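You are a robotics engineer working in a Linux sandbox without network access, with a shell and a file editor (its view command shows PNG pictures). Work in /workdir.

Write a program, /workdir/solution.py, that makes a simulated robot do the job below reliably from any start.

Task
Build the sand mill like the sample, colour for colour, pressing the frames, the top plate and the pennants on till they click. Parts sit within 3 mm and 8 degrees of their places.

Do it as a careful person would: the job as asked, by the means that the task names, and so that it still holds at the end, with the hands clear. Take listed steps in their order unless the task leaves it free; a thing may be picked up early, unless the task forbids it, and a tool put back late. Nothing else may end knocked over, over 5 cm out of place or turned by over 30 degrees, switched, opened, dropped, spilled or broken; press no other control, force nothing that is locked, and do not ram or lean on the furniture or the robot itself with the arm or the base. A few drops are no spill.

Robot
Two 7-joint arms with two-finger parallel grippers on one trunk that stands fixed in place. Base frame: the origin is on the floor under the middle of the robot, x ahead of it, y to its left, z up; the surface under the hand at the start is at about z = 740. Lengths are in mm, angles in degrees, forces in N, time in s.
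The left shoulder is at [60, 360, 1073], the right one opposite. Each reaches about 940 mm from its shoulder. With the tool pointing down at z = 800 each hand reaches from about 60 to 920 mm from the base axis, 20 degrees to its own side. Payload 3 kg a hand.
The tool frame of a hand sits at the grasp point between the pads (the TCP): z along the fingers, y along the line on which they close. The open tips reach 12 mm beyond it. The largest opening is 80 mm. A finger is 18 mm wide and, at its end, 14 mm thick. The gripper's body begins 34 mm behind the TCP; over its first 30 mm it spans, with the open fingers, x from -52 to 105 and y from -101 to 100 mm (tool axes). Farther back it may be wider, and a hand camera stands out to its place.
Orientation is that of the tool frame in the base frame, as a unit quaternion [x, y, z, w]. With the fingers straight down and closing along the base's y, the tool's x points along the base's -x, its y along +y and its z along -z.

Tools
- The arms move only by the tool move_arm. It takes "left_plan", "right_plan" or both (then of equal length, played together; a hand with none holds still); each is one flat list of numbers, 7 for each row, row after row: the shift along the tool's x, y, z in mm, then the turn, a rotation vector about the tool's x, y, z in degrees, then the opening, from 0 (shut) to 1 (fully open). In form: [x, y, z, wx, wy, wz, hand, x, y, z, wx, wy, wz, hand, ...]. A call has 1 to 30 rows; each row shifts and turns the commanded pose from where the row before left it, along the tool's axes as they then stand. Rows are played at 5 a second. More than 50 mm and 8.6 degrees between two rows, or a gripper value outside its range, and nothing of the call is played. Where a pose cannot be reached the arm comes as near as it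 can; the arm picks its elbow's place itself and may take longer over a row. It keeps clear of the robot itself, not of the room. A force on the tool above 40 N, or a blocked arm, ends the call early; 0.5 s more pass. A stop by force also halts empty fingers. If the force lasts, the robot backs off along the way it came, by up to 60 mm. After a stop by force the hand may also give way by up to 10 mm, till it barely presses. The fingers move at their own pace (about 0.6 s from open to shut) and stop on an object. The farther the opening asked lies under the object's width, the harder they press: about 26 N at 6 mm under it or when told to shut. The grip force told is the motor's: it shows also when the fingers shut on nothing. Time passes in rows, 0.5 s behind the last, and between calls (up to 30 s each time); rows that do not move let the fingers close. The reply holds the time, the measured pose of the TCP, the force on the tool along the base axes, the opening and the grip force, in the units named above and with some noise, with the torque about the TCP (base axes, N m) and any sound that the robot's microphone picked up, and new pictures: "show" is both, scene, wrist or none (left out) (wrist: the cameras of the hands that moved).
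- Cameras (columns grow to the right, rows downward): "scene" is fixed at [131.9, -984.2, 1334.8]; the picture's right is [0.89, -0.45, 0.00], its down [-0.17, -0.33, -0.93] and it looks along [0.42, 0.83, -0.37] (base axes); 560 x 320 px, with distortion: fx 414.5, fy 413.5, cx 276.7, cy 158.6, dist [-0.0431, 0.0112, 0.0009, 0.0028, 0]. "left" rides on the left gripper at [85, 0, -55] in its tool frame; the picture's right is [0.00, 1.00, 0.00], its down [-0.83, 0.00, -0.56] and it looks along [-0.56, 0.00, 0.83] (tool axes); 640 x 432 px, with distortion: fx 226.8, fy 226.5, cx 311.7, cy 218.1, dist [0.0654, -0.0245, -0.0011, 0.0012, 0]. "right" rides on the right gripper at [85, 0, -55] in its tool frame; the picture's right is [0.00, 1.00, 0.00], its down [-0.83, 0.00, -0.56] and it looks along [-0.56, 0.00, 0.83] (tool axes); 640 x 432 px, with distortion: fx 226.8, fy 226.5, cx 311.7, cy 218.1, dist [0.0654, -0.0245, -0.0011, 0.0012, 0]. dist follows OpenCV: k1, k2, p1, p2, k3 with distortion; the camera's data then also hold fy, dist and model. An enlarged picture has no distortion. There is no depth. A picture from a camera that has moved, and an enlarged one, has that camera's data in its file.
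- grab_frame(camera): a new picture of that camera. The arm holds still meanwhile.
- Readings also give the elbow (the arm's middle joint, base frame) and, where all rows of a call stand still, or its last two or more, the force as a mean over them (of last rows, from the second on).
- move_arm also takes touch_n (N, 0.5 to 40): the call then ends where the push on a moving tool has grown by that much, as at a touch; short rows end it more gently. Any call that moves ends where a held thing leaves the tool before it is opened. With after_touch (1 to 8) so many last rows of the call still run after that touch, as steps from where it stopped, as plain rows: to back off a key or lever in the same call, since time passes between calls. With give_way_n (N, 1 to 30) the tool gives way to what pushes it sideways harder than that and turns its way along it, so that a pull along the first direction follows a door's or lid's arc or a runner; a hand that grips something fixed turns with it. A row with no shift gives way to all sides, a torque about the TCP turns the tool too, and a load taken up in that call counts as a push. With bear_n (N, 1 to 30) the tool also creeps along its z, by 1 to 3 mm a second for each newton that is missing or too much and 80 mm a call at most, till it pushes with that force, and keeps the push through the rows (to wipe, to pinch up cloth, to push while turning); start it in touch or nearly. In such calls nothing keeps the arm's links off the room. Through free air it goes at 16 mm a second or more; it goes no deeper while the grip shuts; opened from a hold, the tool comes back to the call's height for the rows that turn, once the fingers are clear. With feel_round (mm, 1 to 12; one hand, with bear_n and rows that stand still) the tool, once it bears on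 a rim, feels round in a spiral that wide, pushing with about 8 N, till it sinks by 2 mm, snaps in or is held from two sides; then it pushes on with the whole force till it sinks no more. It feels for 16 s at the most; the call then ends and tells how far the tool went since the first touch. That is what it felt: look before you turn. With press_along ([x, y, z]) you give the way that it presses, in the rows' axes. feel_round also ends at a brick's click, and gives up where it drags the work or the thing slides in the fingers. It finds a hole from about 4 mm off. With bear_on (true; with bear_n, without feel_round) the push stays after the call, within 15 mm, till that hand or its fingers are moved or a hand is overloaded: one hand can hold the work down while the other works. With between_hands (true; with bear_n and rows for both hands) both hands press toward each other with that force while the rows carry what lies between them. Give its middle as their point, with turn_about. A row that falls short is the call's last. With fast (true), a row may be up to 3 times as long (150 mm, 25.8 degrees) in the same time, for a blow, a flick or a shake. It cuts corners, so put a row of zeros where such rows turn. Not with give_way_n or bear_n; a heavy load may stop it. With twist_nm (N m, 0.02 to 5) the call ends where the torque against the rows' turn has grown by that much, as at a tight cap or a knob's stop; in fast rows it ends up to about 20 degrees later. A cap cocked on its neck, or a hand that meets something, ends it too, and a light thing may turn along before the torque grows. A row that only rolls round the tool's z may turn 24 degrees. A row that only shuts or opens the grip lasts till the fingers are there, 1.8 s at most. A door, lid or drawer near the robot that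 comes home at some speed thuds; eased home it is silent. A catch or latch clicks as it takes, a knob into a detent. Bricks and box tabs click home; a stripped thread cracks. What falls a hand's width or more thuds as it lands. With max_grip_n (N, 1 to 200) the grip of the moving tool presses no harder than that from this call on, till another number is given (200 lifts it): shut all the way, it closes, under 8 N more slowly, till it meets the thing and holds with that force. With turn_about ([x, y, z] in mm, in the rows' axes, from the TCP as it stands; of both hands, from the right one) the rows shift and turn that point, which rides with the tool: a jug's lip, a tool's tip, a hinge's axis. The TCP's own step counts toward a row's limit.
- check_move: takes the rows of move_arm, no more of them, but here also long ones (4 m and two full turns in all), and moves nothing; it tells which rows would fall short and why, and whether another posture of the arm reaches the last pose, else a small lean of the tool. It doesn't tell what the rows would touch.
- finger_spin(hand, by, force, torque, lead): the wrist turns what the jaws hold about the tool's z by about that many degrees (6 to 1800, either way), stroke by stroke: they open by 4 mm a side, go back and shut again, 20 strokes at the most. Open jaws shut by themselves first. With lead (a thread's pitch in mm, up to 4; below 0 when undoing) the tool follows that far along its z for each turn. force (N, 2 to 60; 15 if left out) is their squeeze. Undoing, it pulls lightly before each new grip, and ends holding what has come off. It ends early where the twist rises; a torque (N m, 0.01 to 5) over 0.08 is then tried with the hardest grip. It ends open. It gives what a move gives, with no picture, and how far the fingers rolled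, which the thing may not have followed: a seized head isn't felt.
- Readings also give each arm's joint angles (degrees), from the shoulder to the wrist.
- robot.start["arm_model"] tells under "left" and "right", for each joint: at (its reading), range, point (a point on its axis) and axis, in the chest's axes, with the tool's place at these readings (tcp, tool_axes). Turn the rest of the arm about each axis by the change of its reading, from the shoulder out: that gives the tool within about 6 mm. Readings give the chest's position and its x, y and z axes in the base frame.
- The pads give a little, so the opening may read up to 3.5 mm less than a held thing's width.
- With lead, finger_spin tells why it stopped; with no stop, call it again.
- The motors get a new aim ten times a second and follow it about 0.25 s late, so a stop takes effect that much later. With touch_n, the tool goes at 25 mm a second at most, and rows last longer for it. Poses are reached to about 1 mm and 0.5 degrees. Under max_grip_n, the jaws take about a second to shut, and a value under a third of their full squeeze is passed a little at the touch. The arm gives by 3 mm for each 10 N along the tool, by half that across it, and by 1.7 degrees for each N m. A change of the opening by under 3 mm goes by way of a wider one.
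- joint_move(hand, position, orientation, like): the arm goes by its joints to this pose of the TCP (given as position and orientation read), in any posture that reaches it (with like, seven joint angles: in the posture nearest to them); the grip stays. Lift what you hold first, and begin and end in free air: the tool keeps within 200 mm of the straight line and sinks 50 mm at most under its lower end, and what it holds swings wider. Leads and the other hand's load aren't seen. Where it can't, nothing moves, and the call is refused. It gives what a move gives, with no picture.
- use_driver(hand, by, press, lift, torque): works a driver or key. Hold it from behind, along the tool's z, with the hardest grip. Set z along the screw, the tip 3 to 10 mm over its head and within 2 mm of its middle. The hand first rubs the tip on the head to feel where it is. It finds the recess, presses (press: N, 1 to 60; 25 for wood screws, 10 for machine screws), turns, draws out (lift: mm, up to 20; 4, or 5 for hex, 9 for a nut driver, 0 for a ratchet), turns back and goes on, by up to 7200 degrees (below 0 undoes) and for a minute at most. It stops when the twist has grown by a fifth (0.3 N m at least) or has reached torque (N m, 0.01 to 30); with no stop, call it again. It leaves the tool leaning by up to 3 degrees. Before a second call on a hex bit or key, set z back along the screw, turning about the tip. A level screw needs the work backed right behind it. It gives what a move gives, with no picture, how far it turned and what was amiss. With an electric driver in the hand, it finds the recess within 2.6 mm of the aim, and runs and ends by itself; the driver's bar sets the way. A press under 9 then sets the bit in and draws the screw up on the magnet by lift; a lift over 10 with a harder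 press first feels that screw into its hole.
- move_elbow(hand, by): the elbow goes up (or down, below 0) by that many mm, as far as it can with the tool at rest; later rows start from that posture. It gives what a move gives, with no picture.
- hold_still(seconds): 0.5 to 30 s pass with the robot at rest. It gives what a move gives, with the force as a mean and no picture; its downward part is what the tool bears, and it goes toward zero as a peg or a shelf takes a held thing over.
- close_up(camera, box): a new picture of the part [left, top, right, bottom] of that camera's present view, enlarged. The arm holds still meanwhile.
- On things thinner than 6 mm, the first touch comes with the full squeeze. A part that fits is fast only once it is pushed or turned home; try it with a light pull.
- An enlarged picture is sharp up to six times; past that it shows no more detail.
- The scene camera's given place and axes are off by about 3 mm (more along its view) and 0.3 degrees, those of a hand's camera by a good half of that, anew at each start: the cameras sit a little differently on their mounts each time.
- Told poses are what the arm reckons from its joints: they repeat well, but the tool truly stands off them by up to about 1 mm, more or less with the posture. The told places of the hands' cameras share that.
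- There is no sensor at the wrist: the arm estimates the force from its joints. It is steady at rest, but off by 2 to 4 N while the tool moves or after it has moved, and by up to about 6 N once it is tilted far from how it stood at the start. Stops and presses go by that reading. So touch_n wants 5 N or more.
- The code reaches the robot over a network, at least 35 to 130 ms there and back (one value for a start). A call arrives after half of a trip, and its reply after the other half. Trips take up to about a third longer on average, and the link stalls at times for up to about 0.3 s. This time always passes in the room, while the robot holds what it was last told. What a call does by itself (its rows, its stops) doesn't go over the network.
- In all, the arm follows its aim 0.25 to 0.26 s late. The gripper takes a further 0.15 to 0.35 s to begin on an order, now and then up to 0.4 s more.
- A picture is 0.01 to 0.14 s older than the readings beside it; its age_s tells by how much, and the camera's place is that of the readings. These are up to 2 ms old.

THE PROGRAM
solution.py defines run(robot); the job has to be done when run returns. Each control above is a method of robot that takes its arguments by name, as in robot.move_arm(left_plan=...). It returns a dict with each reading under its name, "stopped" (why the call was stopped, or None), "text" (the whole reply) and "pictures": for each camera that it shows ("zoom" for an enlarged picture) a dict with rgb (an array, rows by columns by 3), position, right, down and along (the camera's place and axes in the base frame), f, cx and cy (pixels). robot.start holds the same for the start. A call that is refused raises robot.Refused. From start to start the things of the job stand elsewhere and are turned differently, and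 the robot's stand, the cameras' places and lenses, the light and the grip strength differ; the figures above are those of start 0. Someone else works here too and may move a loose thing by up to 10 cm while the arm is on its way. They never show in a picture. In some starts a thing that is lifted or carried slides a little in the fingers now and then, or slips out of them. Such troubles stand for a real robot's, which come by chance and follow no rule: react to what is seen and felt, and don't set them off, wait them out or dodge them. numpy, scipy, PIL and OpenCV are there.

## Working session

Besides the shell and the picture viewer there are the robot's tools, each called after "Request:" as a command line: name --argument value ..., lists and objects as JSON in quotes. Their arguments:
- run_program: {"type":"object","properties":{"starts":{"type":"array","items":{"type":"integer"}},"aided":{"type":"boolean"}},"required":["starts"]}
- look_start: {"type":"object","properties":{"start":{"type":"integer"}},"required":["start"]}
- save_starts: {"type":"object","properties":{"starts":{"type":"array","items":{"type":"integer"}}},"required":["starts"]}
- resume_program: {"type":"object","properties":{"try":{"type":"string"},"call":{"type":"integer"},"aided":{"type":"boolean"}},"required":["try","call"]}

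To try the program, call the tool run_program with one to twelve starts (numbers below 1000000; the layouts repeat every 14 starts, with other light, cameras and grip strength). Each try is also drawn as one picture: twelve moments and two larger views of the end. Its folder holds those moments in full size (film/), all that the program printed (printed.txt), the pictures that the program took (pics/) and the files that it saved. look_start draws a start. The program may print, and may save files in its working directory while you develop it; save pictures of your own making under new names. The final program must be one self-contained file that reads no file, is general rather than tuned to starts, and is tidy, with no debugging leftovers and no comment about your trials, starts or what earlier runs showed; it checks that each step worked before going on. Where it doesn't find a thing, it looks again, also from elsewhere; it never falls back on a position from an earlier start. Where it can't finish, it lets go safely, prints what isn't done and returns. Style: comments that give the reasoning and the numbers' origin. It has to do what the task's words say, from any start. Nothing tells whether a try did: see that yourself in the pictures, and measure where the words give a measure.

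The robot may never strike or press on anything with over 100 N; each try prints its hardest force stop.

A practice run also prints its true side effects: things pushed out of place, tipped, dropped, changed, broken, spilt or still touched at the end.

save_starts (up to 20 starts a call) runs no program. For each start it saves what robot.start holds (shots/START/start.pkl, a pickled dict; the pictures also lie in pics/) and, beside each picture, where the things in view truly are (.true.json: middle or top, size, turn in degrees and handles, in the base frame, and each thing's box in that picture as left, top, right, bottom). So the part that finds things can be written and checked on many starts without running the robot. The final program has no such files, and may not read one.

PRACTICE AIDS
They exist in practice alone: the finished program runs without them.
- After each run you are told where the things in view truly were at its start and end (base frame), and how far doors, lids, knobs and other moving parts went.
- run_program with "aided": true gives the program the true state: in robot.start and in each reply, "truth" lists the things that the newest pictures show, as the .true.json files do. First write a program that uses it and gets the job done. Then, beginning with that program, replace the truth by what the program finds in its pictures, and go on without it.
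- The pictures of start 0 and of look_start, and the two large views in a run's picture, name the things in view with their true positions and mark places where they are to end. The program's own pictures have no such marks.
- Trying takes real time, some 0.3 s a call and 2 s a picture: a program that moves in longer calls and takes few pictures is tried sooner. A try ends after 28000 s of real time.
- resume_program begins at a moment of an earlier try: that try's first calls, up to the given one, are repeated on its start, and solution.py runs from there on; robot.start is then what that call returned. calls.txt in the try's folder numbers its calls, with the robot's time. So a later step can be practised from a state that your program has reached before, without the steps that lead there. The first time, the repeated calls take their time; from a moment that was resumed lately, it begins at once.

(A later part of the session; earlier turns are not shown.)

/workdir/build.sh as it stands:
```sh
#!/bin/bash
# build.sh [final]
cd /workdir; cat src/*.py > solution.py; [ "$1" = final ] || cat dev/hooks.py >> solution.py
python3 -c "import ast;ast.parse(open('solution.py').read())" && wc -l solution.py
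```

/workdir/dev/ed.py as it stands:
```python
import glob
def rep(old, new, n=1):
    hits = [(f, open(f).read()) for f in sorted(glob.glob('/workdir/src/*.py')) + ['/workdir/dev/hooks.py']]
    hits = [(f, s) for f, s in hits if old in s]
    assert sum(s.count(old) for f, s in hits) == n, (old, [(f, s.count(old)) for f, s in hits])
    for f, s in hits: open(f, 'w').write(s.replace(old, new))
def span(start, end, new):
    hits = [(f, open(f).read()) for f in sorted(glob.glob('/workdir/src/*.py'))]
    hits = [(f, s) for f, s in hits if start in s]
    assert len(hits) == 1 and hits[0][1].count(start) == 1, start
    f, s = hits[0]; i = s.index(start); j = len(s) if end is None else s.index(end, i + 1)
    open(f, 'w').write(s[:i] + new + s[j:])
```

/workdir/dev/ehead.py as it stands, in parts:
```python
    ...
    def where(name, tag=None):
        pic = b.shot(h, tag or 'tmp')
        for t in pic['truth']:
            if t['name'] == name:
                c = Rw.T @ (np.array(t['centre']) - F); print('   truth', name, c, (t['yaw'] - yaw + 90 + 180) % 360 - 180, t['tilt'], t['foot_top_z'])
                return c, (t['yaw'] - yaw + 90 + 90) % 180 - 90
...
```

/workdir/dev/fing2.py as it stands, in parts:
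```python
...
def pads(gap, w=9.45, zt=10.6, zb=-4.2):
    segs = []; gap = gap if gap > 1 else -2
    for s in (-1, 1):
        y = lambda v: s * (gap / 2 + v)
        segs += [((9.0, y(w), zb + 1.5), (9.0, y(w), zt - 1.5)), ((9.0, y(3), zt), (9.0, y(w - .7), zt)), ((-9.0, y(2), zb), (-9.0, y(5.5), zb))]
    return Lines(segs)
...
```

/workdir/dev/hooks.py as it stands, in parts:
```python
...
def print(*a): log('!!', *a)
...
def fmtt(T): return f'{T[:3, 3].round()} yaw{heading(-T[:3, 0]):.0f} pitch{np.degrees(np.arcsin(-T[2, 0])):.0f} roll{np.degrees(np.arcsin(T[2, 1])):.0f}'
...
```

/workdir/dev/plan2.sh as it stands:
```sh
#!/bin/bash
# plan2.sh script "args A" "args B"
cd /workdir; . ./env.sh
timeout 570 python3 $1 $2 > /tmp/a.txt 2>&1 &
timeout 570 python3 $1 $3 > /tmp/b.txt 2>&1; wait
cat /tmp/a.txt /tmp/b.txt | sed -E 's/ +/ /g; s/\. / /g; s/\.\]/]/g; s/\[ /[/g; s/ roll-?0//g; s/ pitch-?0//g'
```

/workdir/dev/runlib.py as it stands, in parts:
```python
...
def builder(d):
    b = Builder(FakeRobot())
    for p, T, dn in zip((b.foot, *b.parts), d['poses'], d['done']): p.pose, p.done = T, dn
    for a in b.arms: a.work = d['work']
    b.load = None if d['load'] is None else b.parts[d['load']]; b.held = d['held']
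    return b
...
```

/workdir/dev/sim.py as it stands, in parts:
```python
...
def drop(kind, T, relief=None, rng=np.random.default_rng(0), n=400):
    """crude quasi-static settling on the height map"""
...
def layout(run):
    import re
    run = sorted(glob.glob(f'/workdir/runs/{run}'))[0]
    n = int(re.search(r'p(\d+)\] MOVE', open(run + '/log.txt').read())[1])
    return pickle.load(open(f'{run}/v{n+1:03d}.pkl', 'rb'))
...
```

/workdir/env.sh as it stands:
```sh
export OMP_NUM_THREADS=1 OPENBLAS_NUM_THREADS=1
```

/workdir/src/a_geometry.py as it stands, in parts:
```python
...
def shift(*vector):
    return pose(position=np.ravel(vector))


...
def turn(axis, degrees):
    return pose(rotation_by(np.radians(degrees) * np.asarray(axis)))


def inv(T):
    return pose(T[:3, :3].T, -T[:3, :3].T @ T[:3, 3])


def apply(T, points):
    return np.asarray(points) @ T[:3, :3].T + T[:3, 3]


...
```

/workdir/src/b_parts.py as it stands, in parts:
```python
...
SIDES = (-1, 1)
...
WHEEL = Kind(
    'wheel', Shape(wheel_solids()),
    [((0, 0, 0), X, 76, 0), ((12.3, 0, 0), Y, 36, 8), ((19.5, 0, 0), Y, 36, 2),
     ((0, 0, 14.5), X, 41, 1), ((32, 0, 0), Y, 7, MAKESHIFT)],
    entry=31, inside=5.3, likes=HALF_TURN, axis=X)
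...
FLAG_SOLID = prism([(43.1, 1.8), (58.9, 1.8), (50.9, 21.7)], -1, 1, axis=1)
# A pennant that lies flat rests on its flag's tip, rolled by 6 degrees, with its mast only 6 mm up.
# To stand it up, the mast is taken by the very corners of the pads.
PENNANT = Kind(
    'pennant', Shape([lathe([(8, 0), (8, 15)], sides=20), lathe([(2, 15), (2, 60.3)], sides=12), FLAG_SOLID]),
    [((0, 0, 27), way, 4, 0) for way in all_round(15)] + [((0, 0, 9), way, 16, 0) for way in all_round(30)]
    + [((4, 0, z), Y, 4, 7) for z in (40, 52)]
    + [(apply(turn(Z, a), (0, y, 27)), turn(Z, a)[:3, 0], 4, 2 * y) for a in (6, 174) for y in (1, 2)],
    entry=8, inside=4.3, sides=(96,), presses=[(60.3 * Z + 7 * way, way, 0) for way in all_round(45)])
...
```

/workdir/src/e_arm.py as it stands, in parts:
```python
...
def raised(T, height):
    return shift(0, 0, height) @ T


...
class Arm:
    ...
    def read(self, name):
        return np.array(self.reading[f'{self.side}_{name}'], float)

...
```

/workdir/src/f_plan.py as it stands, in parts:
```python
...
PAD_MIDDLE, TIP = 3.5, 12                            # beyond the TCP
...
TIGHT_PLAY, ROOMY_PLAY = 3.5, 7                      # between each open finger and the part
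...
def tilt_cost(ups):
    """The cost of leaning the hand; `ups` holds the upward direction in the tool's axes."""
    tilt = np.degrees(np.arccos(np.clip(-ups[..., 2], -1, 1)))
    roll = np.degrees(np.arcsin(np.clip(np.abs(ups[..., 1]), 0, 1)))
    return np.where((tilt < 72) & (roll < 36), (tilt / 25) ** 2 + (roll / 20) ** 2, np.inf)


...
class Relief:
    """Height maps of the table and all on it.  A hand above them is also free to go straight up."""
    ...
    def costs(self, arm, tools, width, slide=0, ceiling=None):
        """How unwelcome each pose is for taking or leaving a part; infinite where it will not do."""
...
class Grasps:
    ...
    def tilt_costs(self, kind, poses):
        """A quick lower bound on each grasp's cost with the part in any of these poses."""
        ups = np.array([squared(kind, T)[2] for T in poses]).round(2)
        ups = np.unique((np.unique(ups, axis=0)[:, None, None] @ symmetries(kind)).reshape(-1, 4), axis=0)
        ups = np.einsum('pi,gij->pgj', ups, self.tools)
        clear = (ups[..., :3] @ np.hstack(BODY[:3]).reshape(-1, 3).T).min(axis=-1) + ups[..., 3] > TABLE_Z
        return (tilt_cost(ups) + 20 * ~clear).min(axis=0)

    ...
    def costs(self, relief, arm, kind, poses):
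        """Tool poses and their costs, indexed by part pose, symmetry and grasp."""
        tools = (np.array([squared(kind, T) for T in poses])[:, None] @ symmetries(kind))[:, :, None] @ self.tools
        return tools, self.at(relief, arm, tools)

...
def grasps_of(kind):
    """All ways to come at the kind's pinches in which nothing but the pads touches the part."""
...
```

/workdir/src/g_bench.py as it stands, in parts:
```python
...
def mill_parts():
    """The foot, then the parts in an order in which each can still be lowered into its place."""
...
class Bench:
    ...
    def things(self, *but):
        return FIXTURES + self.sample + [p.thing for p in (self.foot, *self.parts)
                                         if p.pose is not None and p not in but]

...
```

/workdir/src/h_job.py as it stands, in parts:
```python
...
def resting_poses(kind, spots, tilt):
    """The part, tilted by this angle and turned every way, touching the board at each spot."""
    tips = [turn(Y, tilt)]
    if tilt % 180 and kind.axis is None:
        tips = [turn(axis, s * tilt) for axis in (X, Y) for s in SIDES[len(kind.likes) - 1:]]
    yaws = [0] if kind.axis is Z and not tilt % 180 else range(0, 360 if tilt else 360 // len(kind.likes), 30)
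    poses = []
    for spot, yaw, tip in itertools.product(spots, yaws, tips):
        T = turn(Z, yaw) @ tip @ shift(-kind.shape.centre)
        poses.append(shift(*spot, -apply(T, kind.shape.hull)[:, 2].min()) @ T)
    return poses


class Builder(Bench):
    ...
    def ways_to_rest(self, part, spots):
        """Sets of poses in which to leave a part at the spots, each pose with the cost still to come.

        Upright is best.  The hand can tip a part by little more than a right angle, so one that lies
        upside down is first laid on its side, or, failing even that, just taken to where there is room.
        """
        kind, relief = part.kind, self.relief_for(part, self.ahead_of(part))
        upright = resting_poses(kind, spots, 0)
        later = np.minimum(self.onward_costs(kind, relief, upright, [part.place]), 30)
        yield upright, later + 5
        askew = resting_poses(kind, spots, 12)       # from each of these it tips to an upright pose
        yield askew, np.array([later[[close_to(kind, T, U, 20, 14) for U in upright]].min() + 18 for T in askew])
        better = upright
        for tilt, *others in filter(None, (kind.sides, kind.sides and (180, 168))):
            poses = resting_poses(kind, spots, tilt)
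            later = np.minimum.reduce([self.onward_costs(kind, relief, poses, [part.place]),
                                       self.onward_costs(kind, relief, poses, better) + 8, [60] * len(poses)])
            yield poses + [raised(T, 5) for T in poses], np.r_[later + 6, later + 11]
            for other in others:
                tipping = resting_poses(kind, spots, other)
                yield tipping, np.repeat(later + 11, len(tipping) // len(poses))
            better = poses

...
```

```bash
cd /workdir && . ./env.sh && grep -n -B2 -A16 "^BODY = " src/*.py | cut -c1-170; grep -n -A32 "def posture" src/e_arm.py; cat > /tmp/p1.py <<'EOF'
exec(open('/workdir/dev/sim.py').read())
np.set_printoptions(precision=1, suppress=True, linewidth=200)
d=dict(layout('044_start208')); k=11; parts=mill_parts()
d['poses']=[p.design if i<=k else T for i,(p,T) in enumerate(zip(parts, d['poses']))]; d['done']=[i<=k for i in range(14)]; d['load']=None
b=builder(d); p=b.parts[k]; relief=Relief(b.things(p)); g=grasps_of(PENNANT); print(len(g.tools))
ups=resting_poses(PENNANT,[(-121,-86),(101,-92)],0)
put=[g.costs(relief,a,PENNANT,ups) for a in b.arms]
for yaw in range(0,360,30):
    T=shift(101,-92,20)@turn(Z,yaw)@turn(X,96)@turn(Z,-6)@shift(-PENNANT.shape.centre); T=raised(T,-apply(T,PENNANT.shape.hull)[:,2].min())
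    for a,(pt,pc) in zip(b.arms,put):
        t,c=g.costs(relief,a,PENNANT,[T]); c=c[0,0]; tot=c+pc.min(axis=(0,1))+g.dislikes
        n=np.argmin(tot)
        if np.isfinite(tot[n]): print(yaw,T[:3,2],a.side,np.isfinite(tot).sum(),'%.0f+%.0f+%.0f'%(c[n],pc[:,0,n].min(),g.dislikes[n]),g.widths[n],fmtt(t[0,0,n]),fmtt(pt[np.argmin(pc[:,0,n]),0,n]))
print(T[2], apply(T,(0,0,27)), drop(PENNANT,T,n=3000)[2])
EOF
python3 /tmp/p1.py
```

```text
src/e_arm.py-14-# The left gripper in its tool frame, as measured with the other hand's camera: palm, the box behind
src/e_arm.py-15-# it, camera, camera rod, knob, cable and wrist.  The right gripper is its mirror image.
src/e_arm.py:16:BODY = [np.array([[(18, -102, z), (middle, 0, z), (end, y, z), (-end, y, z), (-middle, 0, z), (-18, -102, z)]
src/e_arm.py-17-                  for z, middle, end, y in ((-100, 31, 27, 97), (-34, 19, 18, 100))]),
src/e_arm.py-18-        block((-52, -20), (-16, 16), (-83, -43)), apply(CAMERA, block((-13, 13), (-13, 13), (-24, 0))),
src/e_arm.py-19-        prism([(-102, 28), (-92, 28), (-69, 84), (-80, 84)], -5, 5, axis=1),
src/e_arm.py-20-        block((-35, 35), (0, 89), (-143, -102)), block((-6, 6), (-104, 0), (-126, -82)),
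src/e_arm.py-21-        lathe([(45, -165), (45, -95)], sides=12)]
src/e_arm.py-22-BODY_POINTS = surface_points(triangles_of(BODY), 8)
src/e_arm.py-23-
src/e_arm.py-24-
src/e_arm.py-25-class Trouble(Exception):
src/e_arm.py-26-    """A step did not go as planned."""
src/e_arm.py-27-
src/e_arm.py-28-
src/e_arm.py-29-class Touch(Trouble):
src/e_arm.py-30-    """The hand, or what it holds, has met something."""
src/e_arm.py-31-
src/e_arm.py-32-
152:    def posture(self, tools):
153-        """How awkward each pose is (infinite if out of reach), and points along wrist and forearm.
154-
155-        The last two points are where the wrist's hub gets to if the elbow has drifted either way.
156-        """
157-        axes = tools[:, :3, 2]
158-        inward = self.inward(tools[:, :3, 3], axes)
159-        sideways = self.mirror * np.cross(inward, axes)          # the forearm holds the wrist from this side
160-        flange = tools[:, :3, 3] - WRIST_BACK * axes
161-        wrist = flange + WRIST_ASIDE * inward
162-        span, forearm = norm(wrist - self.shoulder), self.forearm(wrist)
163-        back = unit(square_to((self.shoulder - flange) * (1, 1, 0), axes))
164-        bend = np.degrees(np.arcsin(-dot(forearm, back)))
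165-        spare = np.ptp(self.twist_range) / 2 - np.abs(self.twist(tools) - np.mean(self.twist_range))
166-        cost = (4 * ramp(span, 680, 712) ** 2 + 2 * ramp(spare, 35, 8) + ramp(spare, 160, 0) / 2
167-                + 4 * ramp(dot(inward, back), 0.87, 0.5) + 4 * ramp(bend, 15, -24))
168-        cost[(span > 712) | (spare < 8) | (bend < -24)] = np.inf
169-        links = [flange, wrist, wrist - 90 * forearm, wrist - 200 * forearm, wrist - 90 * forearm + 70 * sideways]
170-        hubs = [wrist + 85 * sideways + k * (inward - sideways) for k in (0, -28, 28)]
171-        return cost, np.stack(links + hubs, axis=1)
172-
173-    def way(self, A, B):
174-        """Poses from after A to B on a straight line, turning the way that the last joint allows."""
175-        twists = self.twist(A), self.twist(B)
176-        count = int(max(abs(twists[1] - twists[0]), angle(A[:3, 2], B[:3, 2])) / 40) + 1
177-        poses = []
178-        for share in np.arange(1, count) / count:
179-            position, axis = ((A + share * (B - A))[:3, k] for k in (3, 2))
180-            axis = unit(axis)
181-            x = apply(turn(axis, -np.interp(share, (0, 1), twists)), self.inward(position, axis))
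182-            poses.append(pose(np.c_[x, np.cross(axis, x), axis], position))
183-        return poses + [B]
184-
2958
0 [ 0.  -1.  -0.1] left 1 4+9+8 4 [ 94. -92.  15.] yaw90 pitch26 roll-0 [112. -96.  29.] yaw-54 pitch-70 roll0
0 [ 0.  -1.  -0.1] right 1 5+8+8 4 [ 94. -92.  15.] yaw90 pitch26 roll-0 [-119.  -97.   29.] yaw-114 pitch-70 roll0
30 [ 0.5 -0.9 -0.1] left 1 4+9+8 4 [ 95. -96.  15.] yaw120 pitch26 roll-0 [112. -96.  29.] yaw-54 pitch-70 roll0
30 [ 0.5 -0.9 -0.1] right 1 5+8+8 4 [ 95. -96.  15.] yaw120 pitch26 roll-0 [-119.  -97.   29.] yaw-114 pitch-70 roll0
60 [ 0.9 -0.5 -0.1] right 1 4+8+8 4 [ 98. -98.  15.] yaw150 pitch26 roll-0 [-119.  -97.   29.] yaw-114 pitch-70 roll0
90 [ 1.  -0.  -0.1] right 1 3+8+8 4 [101. -99.  15.] yaw180 pitch26 roll-0 [-119.  -97.   29.] yaw-114 pitch-70 roll0
120 [ 0.9  0.5 -0.1] left 1 6+9+8 4 [105. -98.  15.] yaw-150 pitch26 roll-0 [112. -96.  29.] yaw-54 pitch-70 roll0
120 [ 0.9  0.5 -0.1] right 1 3+8+8 4 [105. -98.  15.] yaw-150 pitch26 roll-0 [-119.  -97.   29.] yaw-114 pitch-70 roll0
180 [ 0.   1.  -0.1] left 1 7+9+8 4 [108. -92.  15.] yaw-90 pitch26 roll-0 [112. -96.  29.] yaw-54 pitch-70 roll0
330 [-0.5 -0.9 -0.1] left 1 5+9+8 4 [ 95. -89.  15.] yaw60 pitch26 roll-0 [112. -96.  29.] yaw-54 pitch-70 roll0
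330 [-0.5 -0.9 -0.1] right 1 4+8+8 4 [ 95. -89.  15.] yaw60 pitch26 roll-0 [-119.  -97.   29.] yaw-114 pitch-70 roll0
[-0.1  1.  -0.1  9.5] [ 96.6 -85.9   6.7] [-0.1  1.  -0.1  9.9]
```

```bash
cd /workdir && . ./env.sh && cat > /tmp/p2.py <<'EOF'
exec(open('/tmp/p1.py').read().split('for yaw in range')[0])
for yaw in (30,60,):
    T=shift(101,-92,20)@turn(Z,yaw)@turn(X,96)@turn(Z,-6)@shift(-PENNANT.shape.centre); T=raised(T,-apply(T,PENNANT.shape.hull)[:,2].min())
    a=b.arms[1]; pt,pc=put[1]
    t,c=g.costs(relief,a,PENNANT,[T]); c=c[0,0]; t=t[0,0]; pm=pc.min(axis=(0,1))
    for n in range(len(c)):
        if g.widths[n]==4 and abs(t[n][2,1])<.02 and g.tools[n][2,2]<-.2 and (np.isfinite(c[n]) or g.dislikes[n]>8): print(fmtt(t[n]), 'pick %.0f put %.0f dislike %.1f'%(c[n],pm[n],g.dislikes[n]), apply(inv(g.tools[n]),(0,0,27)), fmtt(pt[np.argmin(pc[:,0,n]),0,n]))
    print()
EOF
python3 /tmp/p2.py
```

```text
2958
[ 97. -98.   3.] yaw-60 pitch14 roll-0 pick inf put inf dislike 9.6 [ 5.2 -0.   5.1] [-128.  -89.   34.] yaw96 pitch70 roll0
[ 97. -98.  15.] yaw120 pitch76 roll-0 pick inf put 1 dislike 9.6 [6.4 0.  7.7] [ 103. -103.   32.] yaw-114 pitch-20 roll0
[ 97. -98.  11.] yaw120 pitch66 roll-0 pick inf put 2 dislike 8.5 [1.7 0.  8. ] [ 105. -100.   33.] yaw-114 pitch-30 roll0
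[ 96. -97.  16.] yaw120 pitch66 roll-0 pick inf put 2 dislike 9.6 [6.2 0.  8. ] [ 103. -104.   31.] yaw-114 pitch-30 roll0
[ 97. -98.  13.] yaw120 pitch56 roll-0 pick inf put 3 dislike 8.5 [ 1.5 -0.   8.3] [-118.  -95.   32.] yaw-114 pitch-40 roll0
[  98. -100.   12.] yaw120 pitch36 roll-0 pick inf put 6 dislike 9.6 [-3.5  0.   8.7] [-117.  -95.   34.] yaw-114 pitch-60 roll0
[ 95. -96.  15.] yaw120 pitch26 roll-0 pick 5 put 8 dislike 8.5 [ 0.7 -0.   8.9] [-119.  -97.   29.] yaw-114 pitch-70 roll0
[ 97. -99.  13.] yaw120 pitch26 roll-0 pick inf put 8 dislike 9.6 [-3.8  0.   8.9] [-118.  -96.   34.] yaw-114 pitch-70 roll0
[ 95. -96.  15.] yaw-60 pitch-26 roll0 pick 6 put inf dislike 8.5 [-0.7  0.   8.9] [-129.  -77.   29.] yaw-84 pitch70 roll0
[ 97. -99.  13.] yaw-60 pitch-26 roll0 pick inf put inf dislike 9.6 [ 3.8 -0.   8.9] [-129.  -79.   34.] yaw-84 pitch70 roll0
[  98. -100.   12.] yaw-60 pitch-36 roll0 pick inf put 10 dislike 9.6 [ 3.5 -0.   8.7] [-114.  -92.   34.] yaw96 pitch60 roll0
[ 97. -98.  13.] yaw-60 pitch-56 roll0 pick inf put 3 dislike 8.5 [-1.5  0.   8.3] [107. -84.  32.] yaw-174 pitch40 roll0
[ 97. -98.  11.] yaw-60 pitch-66 roll0 pick inf put 2 dislike 8.5 [-1.7 -0.   8. ] [106. -85.  33.] yaw-174 pitch30 roll0
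[ 96. -97.  16.] yaw-60 pitch-66 roll0 pick inf put 2 dislike 9.6 [-6.2 -0.   8. ] [110. -84.  31.] yaw-174 pitch30 roll0
[ 97. -98.  15.] yaw-60 pitch-76 roll0 pick inf put 1 dislike 9.6 [-6.4 -0.   7.7] [110. -84.  32.] yaw-174 pitch20 roll0
[ 97. -98.   3.] yaw120 pitch-14 roll0 pick inf put 10 dislike 9.6 [-5.2  0.   5.1] [-128.  -89.   34.] yaw-84 pitch-70 roll0

[ 100. -100.    3.] yaw-30 pitch14 roll-0 pick inf put inf dislike 9.6 [ 5.2 -0.   5.1] [-128.  -89.   34.] yaw96 pitch70 roll0
[100. -99.  15.] yaw150 pitch76 roll-0 pick inf put 1 dislike 9.6 [6.4 0.  7.7] [ 103. -103.   32.] yaw-114 pitch-20 roll0
[ 101. -100.   11.] yaw150 pitch66 roll-0 pick inf put 2 dislike 8.5 [1.7 0.  8. ] [ 105. -100.   33.] yaw-114 pitch-30 roll0
[ 99. -99.  16.] yaw150 pitch66 roll-0 pick inf put 2 dislike 9.6 [6.2 0.  8. ] [ 103. -104.   31.] yaw-114 pitch-30 roll0
[100. -99.  13.] yaw150 pitch56 roll-0 pick inf put 3 dislike 8.5 [ 1.5 -0.   8.3] [-118.  -95.   32.] yaw-114 pitch-40 roll0
[ 102. -100.   12.] yaw150 pitch36 roll-0 pick inf put 6 dislike 9.6 [-3.5  0.   8.7] [-117.  -95.   34.] yaw-114 pitch-60 roll0
[ 98. -98.  15.] yaw150 pitch26 roll-0 pick 4 put 8 dislike 8.5 [ 0.7 -0.   8.9] [-119.  -97.   29.] yaw-114 pitch-70 roll0
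[ 101. -100.   13.] yaw150 pitch26 roll-0 pick inf put 8 dislike 9.6 [-3.8  0.   8.9] [-118.  -96.   34.] yaw-114 pitch-70 roll0
[ 98. -98.  15.] yaw-30 pitch-26 roll0 pick inf put inf dislike 8.5 [-0.7  0.   8.9] [-129.  -77.   29.] yaw-84 pitch70 roll0
[ 101. -100.   13.] yaw-30 pitch-26 roll0 pick inf put inf dislike 9.6 [ 3.8 -0.   8.9] [-129.  -79.   34.] yaw-84 pitch70 roll0
[ 102. -100.   12.] yaw-30 pitch-36 roll0 pick inf put 10 dislike 9.6 [ 3.5 -0.   8.7] [-114.  -92.   34.] yaw96 pitch60 roll0
[100. -99.  13.] yaw-30 pitch-56 roll0 pick inf put 3 dislike 8.5 [-1.5  0.   8.3] [107. -84.  32.] yaw-174 pitch40 roll0
[ 101. -100.   11.] yaw-30 pitch-66 roll0 pick inf put 2 dislike 8.5 [-1.7 -0.   8. ] [106. -85.  33.] yaw-174 pitch30 roll0
[ 99. -99.  16.] yaw-30 pitch-66 roll0 pick inf put 2 dislike 9.6 [-6.2 -0.   8. ] [110. -84.  31.] yaw-174 pitch30 roll0
[100. -99.  15.] yaw-30 pitch-76 roll0 pick inf put 1 dislike 9.6 [-6.4 -0.   7.7] [110. -84.  32.] yaw-174 pitch20 roll0
[ 100. -100.    3.] yaw150 pitch-14 roll0 pick inf put 10 dislike 9.6 [-5.2  0.   5.1] [-128.  -89.   34.] yaw-84 pitch-70 roll0
```

```bash
cd /workdir && . ./env.sh && sed -i 's/(0, y, 27)), turn(Z, a)/(0, y, 31)), turn(Z, a)/' src/b_parts.py && ./build.sh && sed -i 's/(30,60,)/(30,)/; s/(0,0,27)/(0,0,31)/' /tmp/p2.py && python3 /tmp/p2.py | grep -v "pick inf"; python3 /tmp/p1.py
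```

```text
2482 solution.py
3060

3060
0 [ 0.  -1.  -0.1] left 6 11+3+8 4 [ 94. -96.  15.] yaw-90 pitch-56 roll0 [-133.  -88.   33.] yaw-24 pitch40 roll0
0 [ 0.  -1.  -0.1] right 6 11+3+8 4 [ 94. -96.  15.] yaw-90 pitch-56 roll0 [110. -84.  33.] yaw-174 pitch40 roll0
30 [ 0.5 -0.9 -0.1] left 4 6+3+8 4 [ 97. -99.  15.] yaw-60 pitch-56 roll0 [-133.  -88.   33.] yaw-24 pitch40 roll0
60 [ 0.9 -0.5 -0.1] left 2 3+13+10 4 [100. -99.  16.] yaw-30 pitch-46 roll0 [-126.  -98.   32.] yaw36 pitch50 roll0
60 [ 0.9 -0.5 -0.1] right 2 10+6+10 4 [100. -99.  16.] yaw-30 pitch-46 roll0 [-119.  -99.   32.] yaw66 pitch50 roll0
90 [ 1.  -0.  -0.1] left 2 9+13+10 4 [104. -99.  16.] yaw-0 pitch-46 roll0 [-126.  -98.   32.] yaw36 pitch50 roll0
90 [ 1.  -0.  -0.1] right 2 8+6+10 4 [104. -99.  16.] yaw-0 pitch-46 roll0 [-119.  -99.   32.] yaw66 pitch50 roll0
120 [ 0.9  0.5 -0.1] right 2 6+6+8 4 [107. -96.  15.] yaw30 pitch-46 roll0 [-119.  -98.   32.] yaw66 pitch50 roll0
330 [-0.5 -0.9 -0.1] right 4 6+3+8 4 [ 93. -92.  15.] yaw-120 pitch-56 roll0 [110. -84.  33.] yaw-174 pitch40 roll0
[-0.1  1.  -0.1  9.5] [ 96.6 -85.9   6.7] [-0.1  1.  -0.1  9.9]
```

```bash
cd /workdir && grep -n "\.sides" src/*.py; grep -n -B1 -A3 "^UPRIGHT\|^TOPPLED" src/*.py; . ./env.sh && python3 - <<'EOF'
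exec(open('dev/ed.py').read())
rep('''# A pennant that lies flat rests on its flag's tip, rolled by 6 degrees, with its mast only 6 mm up.
# To stand it up, the mast is taken by the very corners of the pads.
''', '''# A pennant that lies flat rests on its flag's tip, with the flag 84 degrees from straight down and
# the mast only 6 mm up.  To stand it up, the mast is taken by the very corners of the pads.
FLAT_ROLLS = (84, -84)
''')
rep('''    + [(apply(turn(Z, a), (0, y, 31)), turn(Z, a)[:3, 0], 4, 2 * y) for a in (6, 174) for y in (1, 2)],''',
    '''    + [(apply(turn(Z, a), (-up, 0, z)), turn(Z, a)[:3, 1], 4, up)
       for a in FLAT_ROLLS for up in (1, 2) for z in (27, 31)],''')
rep('''    tips = [turn(Y, tilt)]
    if tilt % 180 and kind.axis is None:
        tips = [turn(axis, s * tilt) for axis in (X, Y) for s in SIDES[len(kind.likes) - 1:]]
''', '''    rolls = range(0, 360 // len(kind.likes), 90) if tilt % 180 and kind.axis is None else [0]
    if kind is PENNANT and tilt in kind.sides:
        rolls = FLAT_ROLLS
''')
rep('''    for spot, yaw, tip in itertools.product(spots, yaws, tips):
        T = turn(Z, yaw) @ tip @ shift(-kind.shape.centre)''', '''    for spot, yaw, roll in itertools.product(spots, yaws, rolls):
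        T = turn(Z, yaw) @ turn(Y, tilt) @ turn(Z, roll) @ shift(-kind.shape.centre)''')
rep('''        for tilt, *others in filter(None, (kind.sides, kind.sides and (180, 168))):''',
    '''        for tilt, *others in {WHEEL: [], PENNANT: [kind.sides]}.get(kind, [kind.sides, (180, 168)]):''')
rep('''        """A quick lower bound on each grasp's cost with the part in any of these poses."""''',
    '''        """A quick lower bound on each grasp's cost with the part in any of these poses over the board."""''')
rep('''        return (tilt_cost(ups) + 20 * ~clear).min(axis=0)''',
'''        tips = (ups[..., 3] + TIP * ups[..., 2] - 9 * np.abs(ups[..., 0])
                - (self.widths / 2 + TIGHT_PLAY + 14) * np.abs(ups[..., 1]))
        return np.where(tips > -0.3, tilt_cost(ups) + 20 * ~clear, np.inf).min(axis=0)''')
EOF
./build.sh; dev/plan2.sh dev/pen.py "1 8" "2 8"
```

```text
src/b_parts.py:52:        self.sides = sides           # its tilt when on its side, then tilts from which it tips to that
src/h_job.py:138:        for tilt, *others in filter(None, (kind.sides, kind.sides and (180, 168))):
src/d_find.py-10-UNMOVED = (0.25, 0.25, 0.25, 0.3, 0.3, 3)            # of a thing that is thought to be where it was
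src/d_find.py:11:UPRIGHT = [(0,), (15, 30)]                           # tilts to look for, in groups
src/d_find.py:12:TOPPLED = [(45, 60, 75, 90, 105), (120, 135, 150, 165, 180)]
src/d_find.py-13-SURE, LIKELY = 0.6, 0.4      # likeness: a part in its true pose gets 0.6 to 0.9, another part under 0.3
src/d_find.py-14-
src/d_find.py-15-
2486 solution.py
0 L 6 12 red pennant
 at [20 -79 5] z[-9 5 -1] y-10: aside l c53 w4 s0 g[-1 -6 30] [17 -85 15] yaw149 pitch12 roll2 -> [108 -92 16] yaw-90 pitch14 tilt 96
 at [102 -91 5] z[0 -10 -1] y-10: aside l c29 w4 s0 g[-1 -8 31] [108 -96 15] yaw-86 pitch-57 roll3 -> [-131 -78 33] yaw-6 pitch40 tilt 0
 at [-121 -86 30] z[0 -0 10] y0: SEAT l c2 w4 s0 g[0 0 27] [-121 -79 30] yaw75 -> [-65 0 220] yaw165 tilt 0
 => ok 3 10s
1 L 13 12 red pennant
 at [-108 -82 6] z[4 -9 -1] y10: aside r c45 w4 s0 g[-1 5 27] [-115 -84 15] yaw114 pitch9 roll-5 -> [94 -94 16] yaw120 pitch6 tilt 96
 at [101 -92 5] z[5 -9 -1] y10: aside l c25 w4 s0 g[-1 8 31] [98 -100 16] yaw-61 pitch-57 roll-1 -> [-134 -88 33] yaw-24 pitch40 tilt 0
 at [-121 -86 30] z[0 -0 10] y-0: SEAT l c4 w4 s0 g[0 0 27] [-125 -92 30] yaw60 pitch10 -> [-66 0 220] yaw-0 pitch10 tilt 0
 => ok 3 8s
2 L 8 12 red pennant
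 at [-97 -71 6] z[1 -10 -1] y10: aside l c45 w4 s0 g[-1 6 31] [-105 -74 15] yaw97 pitch-1 roll-7 -> [-128 -87 16] yaw90 pitch-4 tilt 96
 at [-121 -86 5] z[0 -10 -1] y10: aside r c25 w4 s0 g[-1 8 30] [-128 -89 16] yaw91 pitch48 roll-1 -> [103 -105 32] yaw-114 pitch-50 tilt 0
 at [101 -92 30] z[-0 -0 10] y0: SEAT l c2 w4 s0 g[-0 0 27] [107 -96 30] yaw-45 pitch-10 -> [-66 0 220] yaw165 pitch-10 tilt 0
 => ok 3 8s
3 L 4 12 red pennant
 at [-73 -99 5] z[5 -8 -2] y10: aside l c46 w4 s0 g[-1 5 26] [-80 -101 15] yaw-58 pitch-9 roll3 -> [-128 -83 16] yaw-90 pitch-6 tilt 96
 at [-121 -86 5] z[0 -10 -1] y10: aside l c27 w4 s0 g[-1 8 31] [-127 -90 16] yaw-95 pitch-55 roll-3 -> [-24 -104 33] yaw36 pitch40 tilt 0
 at [-19 -92 30] z[0 0 10] y-0: SEAT r c5 w4 s0 g[0 0 27] [-15 -98 30] yaw120 pitch10 -> [-66 0 220] yaw-0 pitch10 tilt 0
 => ok 3 5s
4 L 7 12 red pennant
 at [112 -43 5] z[3 -10 -1] y-10: aside r c32 w4 s0 g[-1 -8 30] [119 -44 16] yaw-72 pitch-48 roll2 -> [106 -104 32] yaw144 pitch50 tilt 0
 at [101 -92 30] z[0 -0 10] y-0: SEAT r c2 w4 s0 g[0 0 27] [97 -98 30] yaw-120 pitch-10 -> [-66 0 220] yaw-180 pitch-10 tilt 0
 => ok 2 3s
5 L 7 11 red pennant
 at [18 -109 5] z[-5 -8 -2] y10: aside r c45 w4 s0 g[-1 5 30] [11 -107 14] yaw57 pitch1 roll-2 -> [-128 -87 15] yaw90 pitch-4 tilt 96
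 at [-120 -86 5] z[0 -10 -1] y10: aside l c28 w4 s0 g[-1 8 30] [-127 -89 16] yaw-89 pitch-48 -> [96 -104 32] yaw36 pitch50 tilt 0
 at [101 -92 30] z[-0 -0 10] y0: SEAT r c4 w4 s0 g[0 0 27] [105 -98 30] yaw-60 pitch-10 -> [22 0 220] yaw-180 pitch-10 tilt 0
 => ok 3 9s
6 L 1 12 red pennant
 at [-57 -65 5] z[10 0 -1] y10: aside l c99 w16 s10 g[0 6 8] [-81 -82 17] yaw180 pitch-51 roll4 -> [-2 -110 21] yaw-51 pitch-54 roll6 tilt 96
 at [-19 -92 5] z[-5 9 -1] y10: aside r c46 w4 s0 g[-0 4 26] [-11 -91 14] yaw120 pitch2 roll2 -> [94 -89 15] yaw-90 pitch4 tilt 96
 at [101 -92 5] z[-0 -10 -1] y10: aside l c22 w4 s0 g[-1 8 31] [95 -96 16] yaw-95 pitch-55 roll-4 -> [-134 -88 33] yaw-24 pitch40 tilt 0
 at [-121 -86 30] z[0 -0 10] y-0: SEAT r c2 w4 s0 g[-0 -0 27] [-125 -93 30] yaw-105 pitch-10 -> [-66 -0 220] yaw-165 pitch-10 tilt 0
 => ok 4 8s
7 L 13 12 red pennant
 at [36 -80 5] z[8 6 -1] y-10: aside r c87 w4 s28 g[-0 -4 26] [30 -77 14] yaw84 pitch4 -> [108 -89 15] yaw-90 pitch4 tilt 96
 at [101 -91 5] z[0 -10 -1] y-10: aside l c29 w4 s0 g[-1 -8 31] [107 -96 15] yaw-85 pitch-57 roll3 -> [-131 -78 33] yaw-6 pitch40 tilt 0
 at [-121 -86 30] z[0 -0 10] y0: SEAT l c3 w4 s0 g[0 0 27] [-121 -79 30] yaw75 -> [-65 0 220] yaw165 tilt 0
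 => ok 3 8s
0 L 11 11 red pennant
 at [113 -89 5] z[-4 9 -1] y-10: aside l c45 w4 s0 g[-1 -5 31] [107 -90 15] yaw-69 pitch7 roll-3 -> [-116 -91 15] yaw60 pitch6 tilt 96
 at [-121 -85 5] z[-5 -9 -1] y-10: aside r c25 w4 s0 g[-1 -8 31] [-117 -93 15] yaw-117 pitch-57 roll2 -> [-129 -96 33] yaw84 pitch40 tilt 0
 at [-121 -86 30] z[0 0 10] y0: SEAT r c0 w4 s0 g[0 0 27] [-128 -86 30] yaw180 -> [23 0 220] yaw-180 tilt 0
 => ok 3 11s
1 L 13 12 red pennant
 at [151 -35 5] z[6 8 -1] y-10: aside r c44 w4 s0 g[-0 -4 26] [144 -34 14] yaw52 pitch3 roll3 -> [108 -89 15] yaw-90 pitch4 tilt 96
 at [101 -92 5] z[0 -10 -1] y-10: aside l c29 w4 s0 g[-1 -8 31] [108 -97 15] yaw-86 pitch-57 roll3 -> [-131 -78 33] yaw-6 pitch40 tilt 0
 at [-121 -86 30] z[0 -0 10] y0: SEAT l c3 w4 s0 g[0 0 27] [-121 -79 30] yaw75 -> [-65 0 220] yaw165 tilt 0
 => ok 3 8s
2 L 9 12 red pennant
 at [-129 -70 5] z[4 -9 -1] y10: aside l c30 w4 s0 g[-1 8 31] [-134 -78 15] yaw-64 pitch-59 roll2 -> [-134 -88 33] yaw-24 pitch40 tilt 0
 at [-121 -86 30] z[0 -0 10] y-0: SEAT r c2 w4 s0 g[-0 -0 27] [-125 -93 30] yaw-105 pitch-10 -> [-66 -0 220] yaw-165 pitch-10 tilt 0
 => ok 2 5s
3 L 3 11 red pennant
 at [116 -33 5] z[-9 3 -1] y10: aside r c59 w4 s34 g[-1 5 30] [106 -58 16] yaw161 pitch1 roll2 -> [94 -93 15] yaw-90 pitch4 tilt 96
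 at [100 -92 5] z[-0 -10 -1] y10: aside l c27 w4 s0 g[-1 8 30] [94 -95 16] yaw88 pitch47 roll1 -> [-131 -94 32] yaw-174 pitch-50 tilt 0
 at [-121 -86 30] z[-0 -0 10] y0: SEAT r c1 w4 s0 g[0 0 27] [-121 -93 30] yaw-90 -> [23 0 220] yaw-180 tilt 0
 => ok 3 7s
4 L 7 12 red pennant
 at [-116 -63 5] z[3 9 -1] y10: aside l c47 w16 s0 g[0 4 4] [-117 -88 16] yaw73 pitch-8 roll-4 -> [-127 -61 16] yaw-90 pitch-6 roll-6 tilt 96
 at [-121 -86 5] z[-0 -10 -1] y10: aside l c26 w4 s0 g[-1 8 30] [-128 -89 16] yaw-91 pitch-47 roll-1 -> [96 -104 32] yaw36 pitch50 tilt 0
 at [101 -92 30] z[-0 -0 10] y0: SEAT r c3 w4 s0 g[-0 -0 27] [105 -98 30] yaw-45 pitch-10 -> [-66 -0 220] yaw-165 pitch-10 tilt 0
 => ok 3 5s
5 L 13 12 red pennant
 at [202 -46 5] z[6 -8 -1] y-10: aside r c55 w16 s0 g[-0 -4 4] [190 -24 16] yaw130 pitch3 roll-8 -> [94 -68 16] yaw120 pitch6 roll-6 tilt 96
 at [101 -92 5] z[5 -9 -1] y-10: aside l c26 w4 s0 g[-1 -8 31] [109 -92 15] yaw-57 pitch-57 roll2 -> [-131 -78 33] yaw-6 pitch40 tilt 0
 at [-121 -86 30] z[0 -0 10] y0: SEAT l c3 w4 s0 g[0 0 27] [-121 -79 30] yaw75 -> [-65 0 220] yaw165 tilt 0
 => ok 3 6s
6 L 9 11 red pennant
 at [80 -79 5] z[9 -5 -1] y10: aside r c40 w4 s0 g[-1 8 30] [79 -87 16] yaw-29 pitch-48 roll1 -> [113 -97 32] yaw126 pitch50 tilt 0
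 at [101 -92 30] z[0 -0 10] y0: SEAT r c1 w4 s0 g[0 0 27] [107 -89 30] yaw30 -> [23 0 220] yaw-180 tilt 0
 => ok 2 3s
7 L 11 11 red pennant
 at [-66 -57 5] z[-10 -2 -1] y-10: aside r c36 w4 s0 g[-1 -8 30] [-67 -68 16] yaw-158 pitch-48 roll2 -> [-129 -96 32] yaw84 pitch50 tilt 0
 at [-121 -86 30] z[-0 -0 10] y-0: SEAT r c0 w4 s0 g[0 0 27] [-128 -86 30] yaw180 -> [23 0 220] yaw-180 tilt 0
 => ok 2 3s
```

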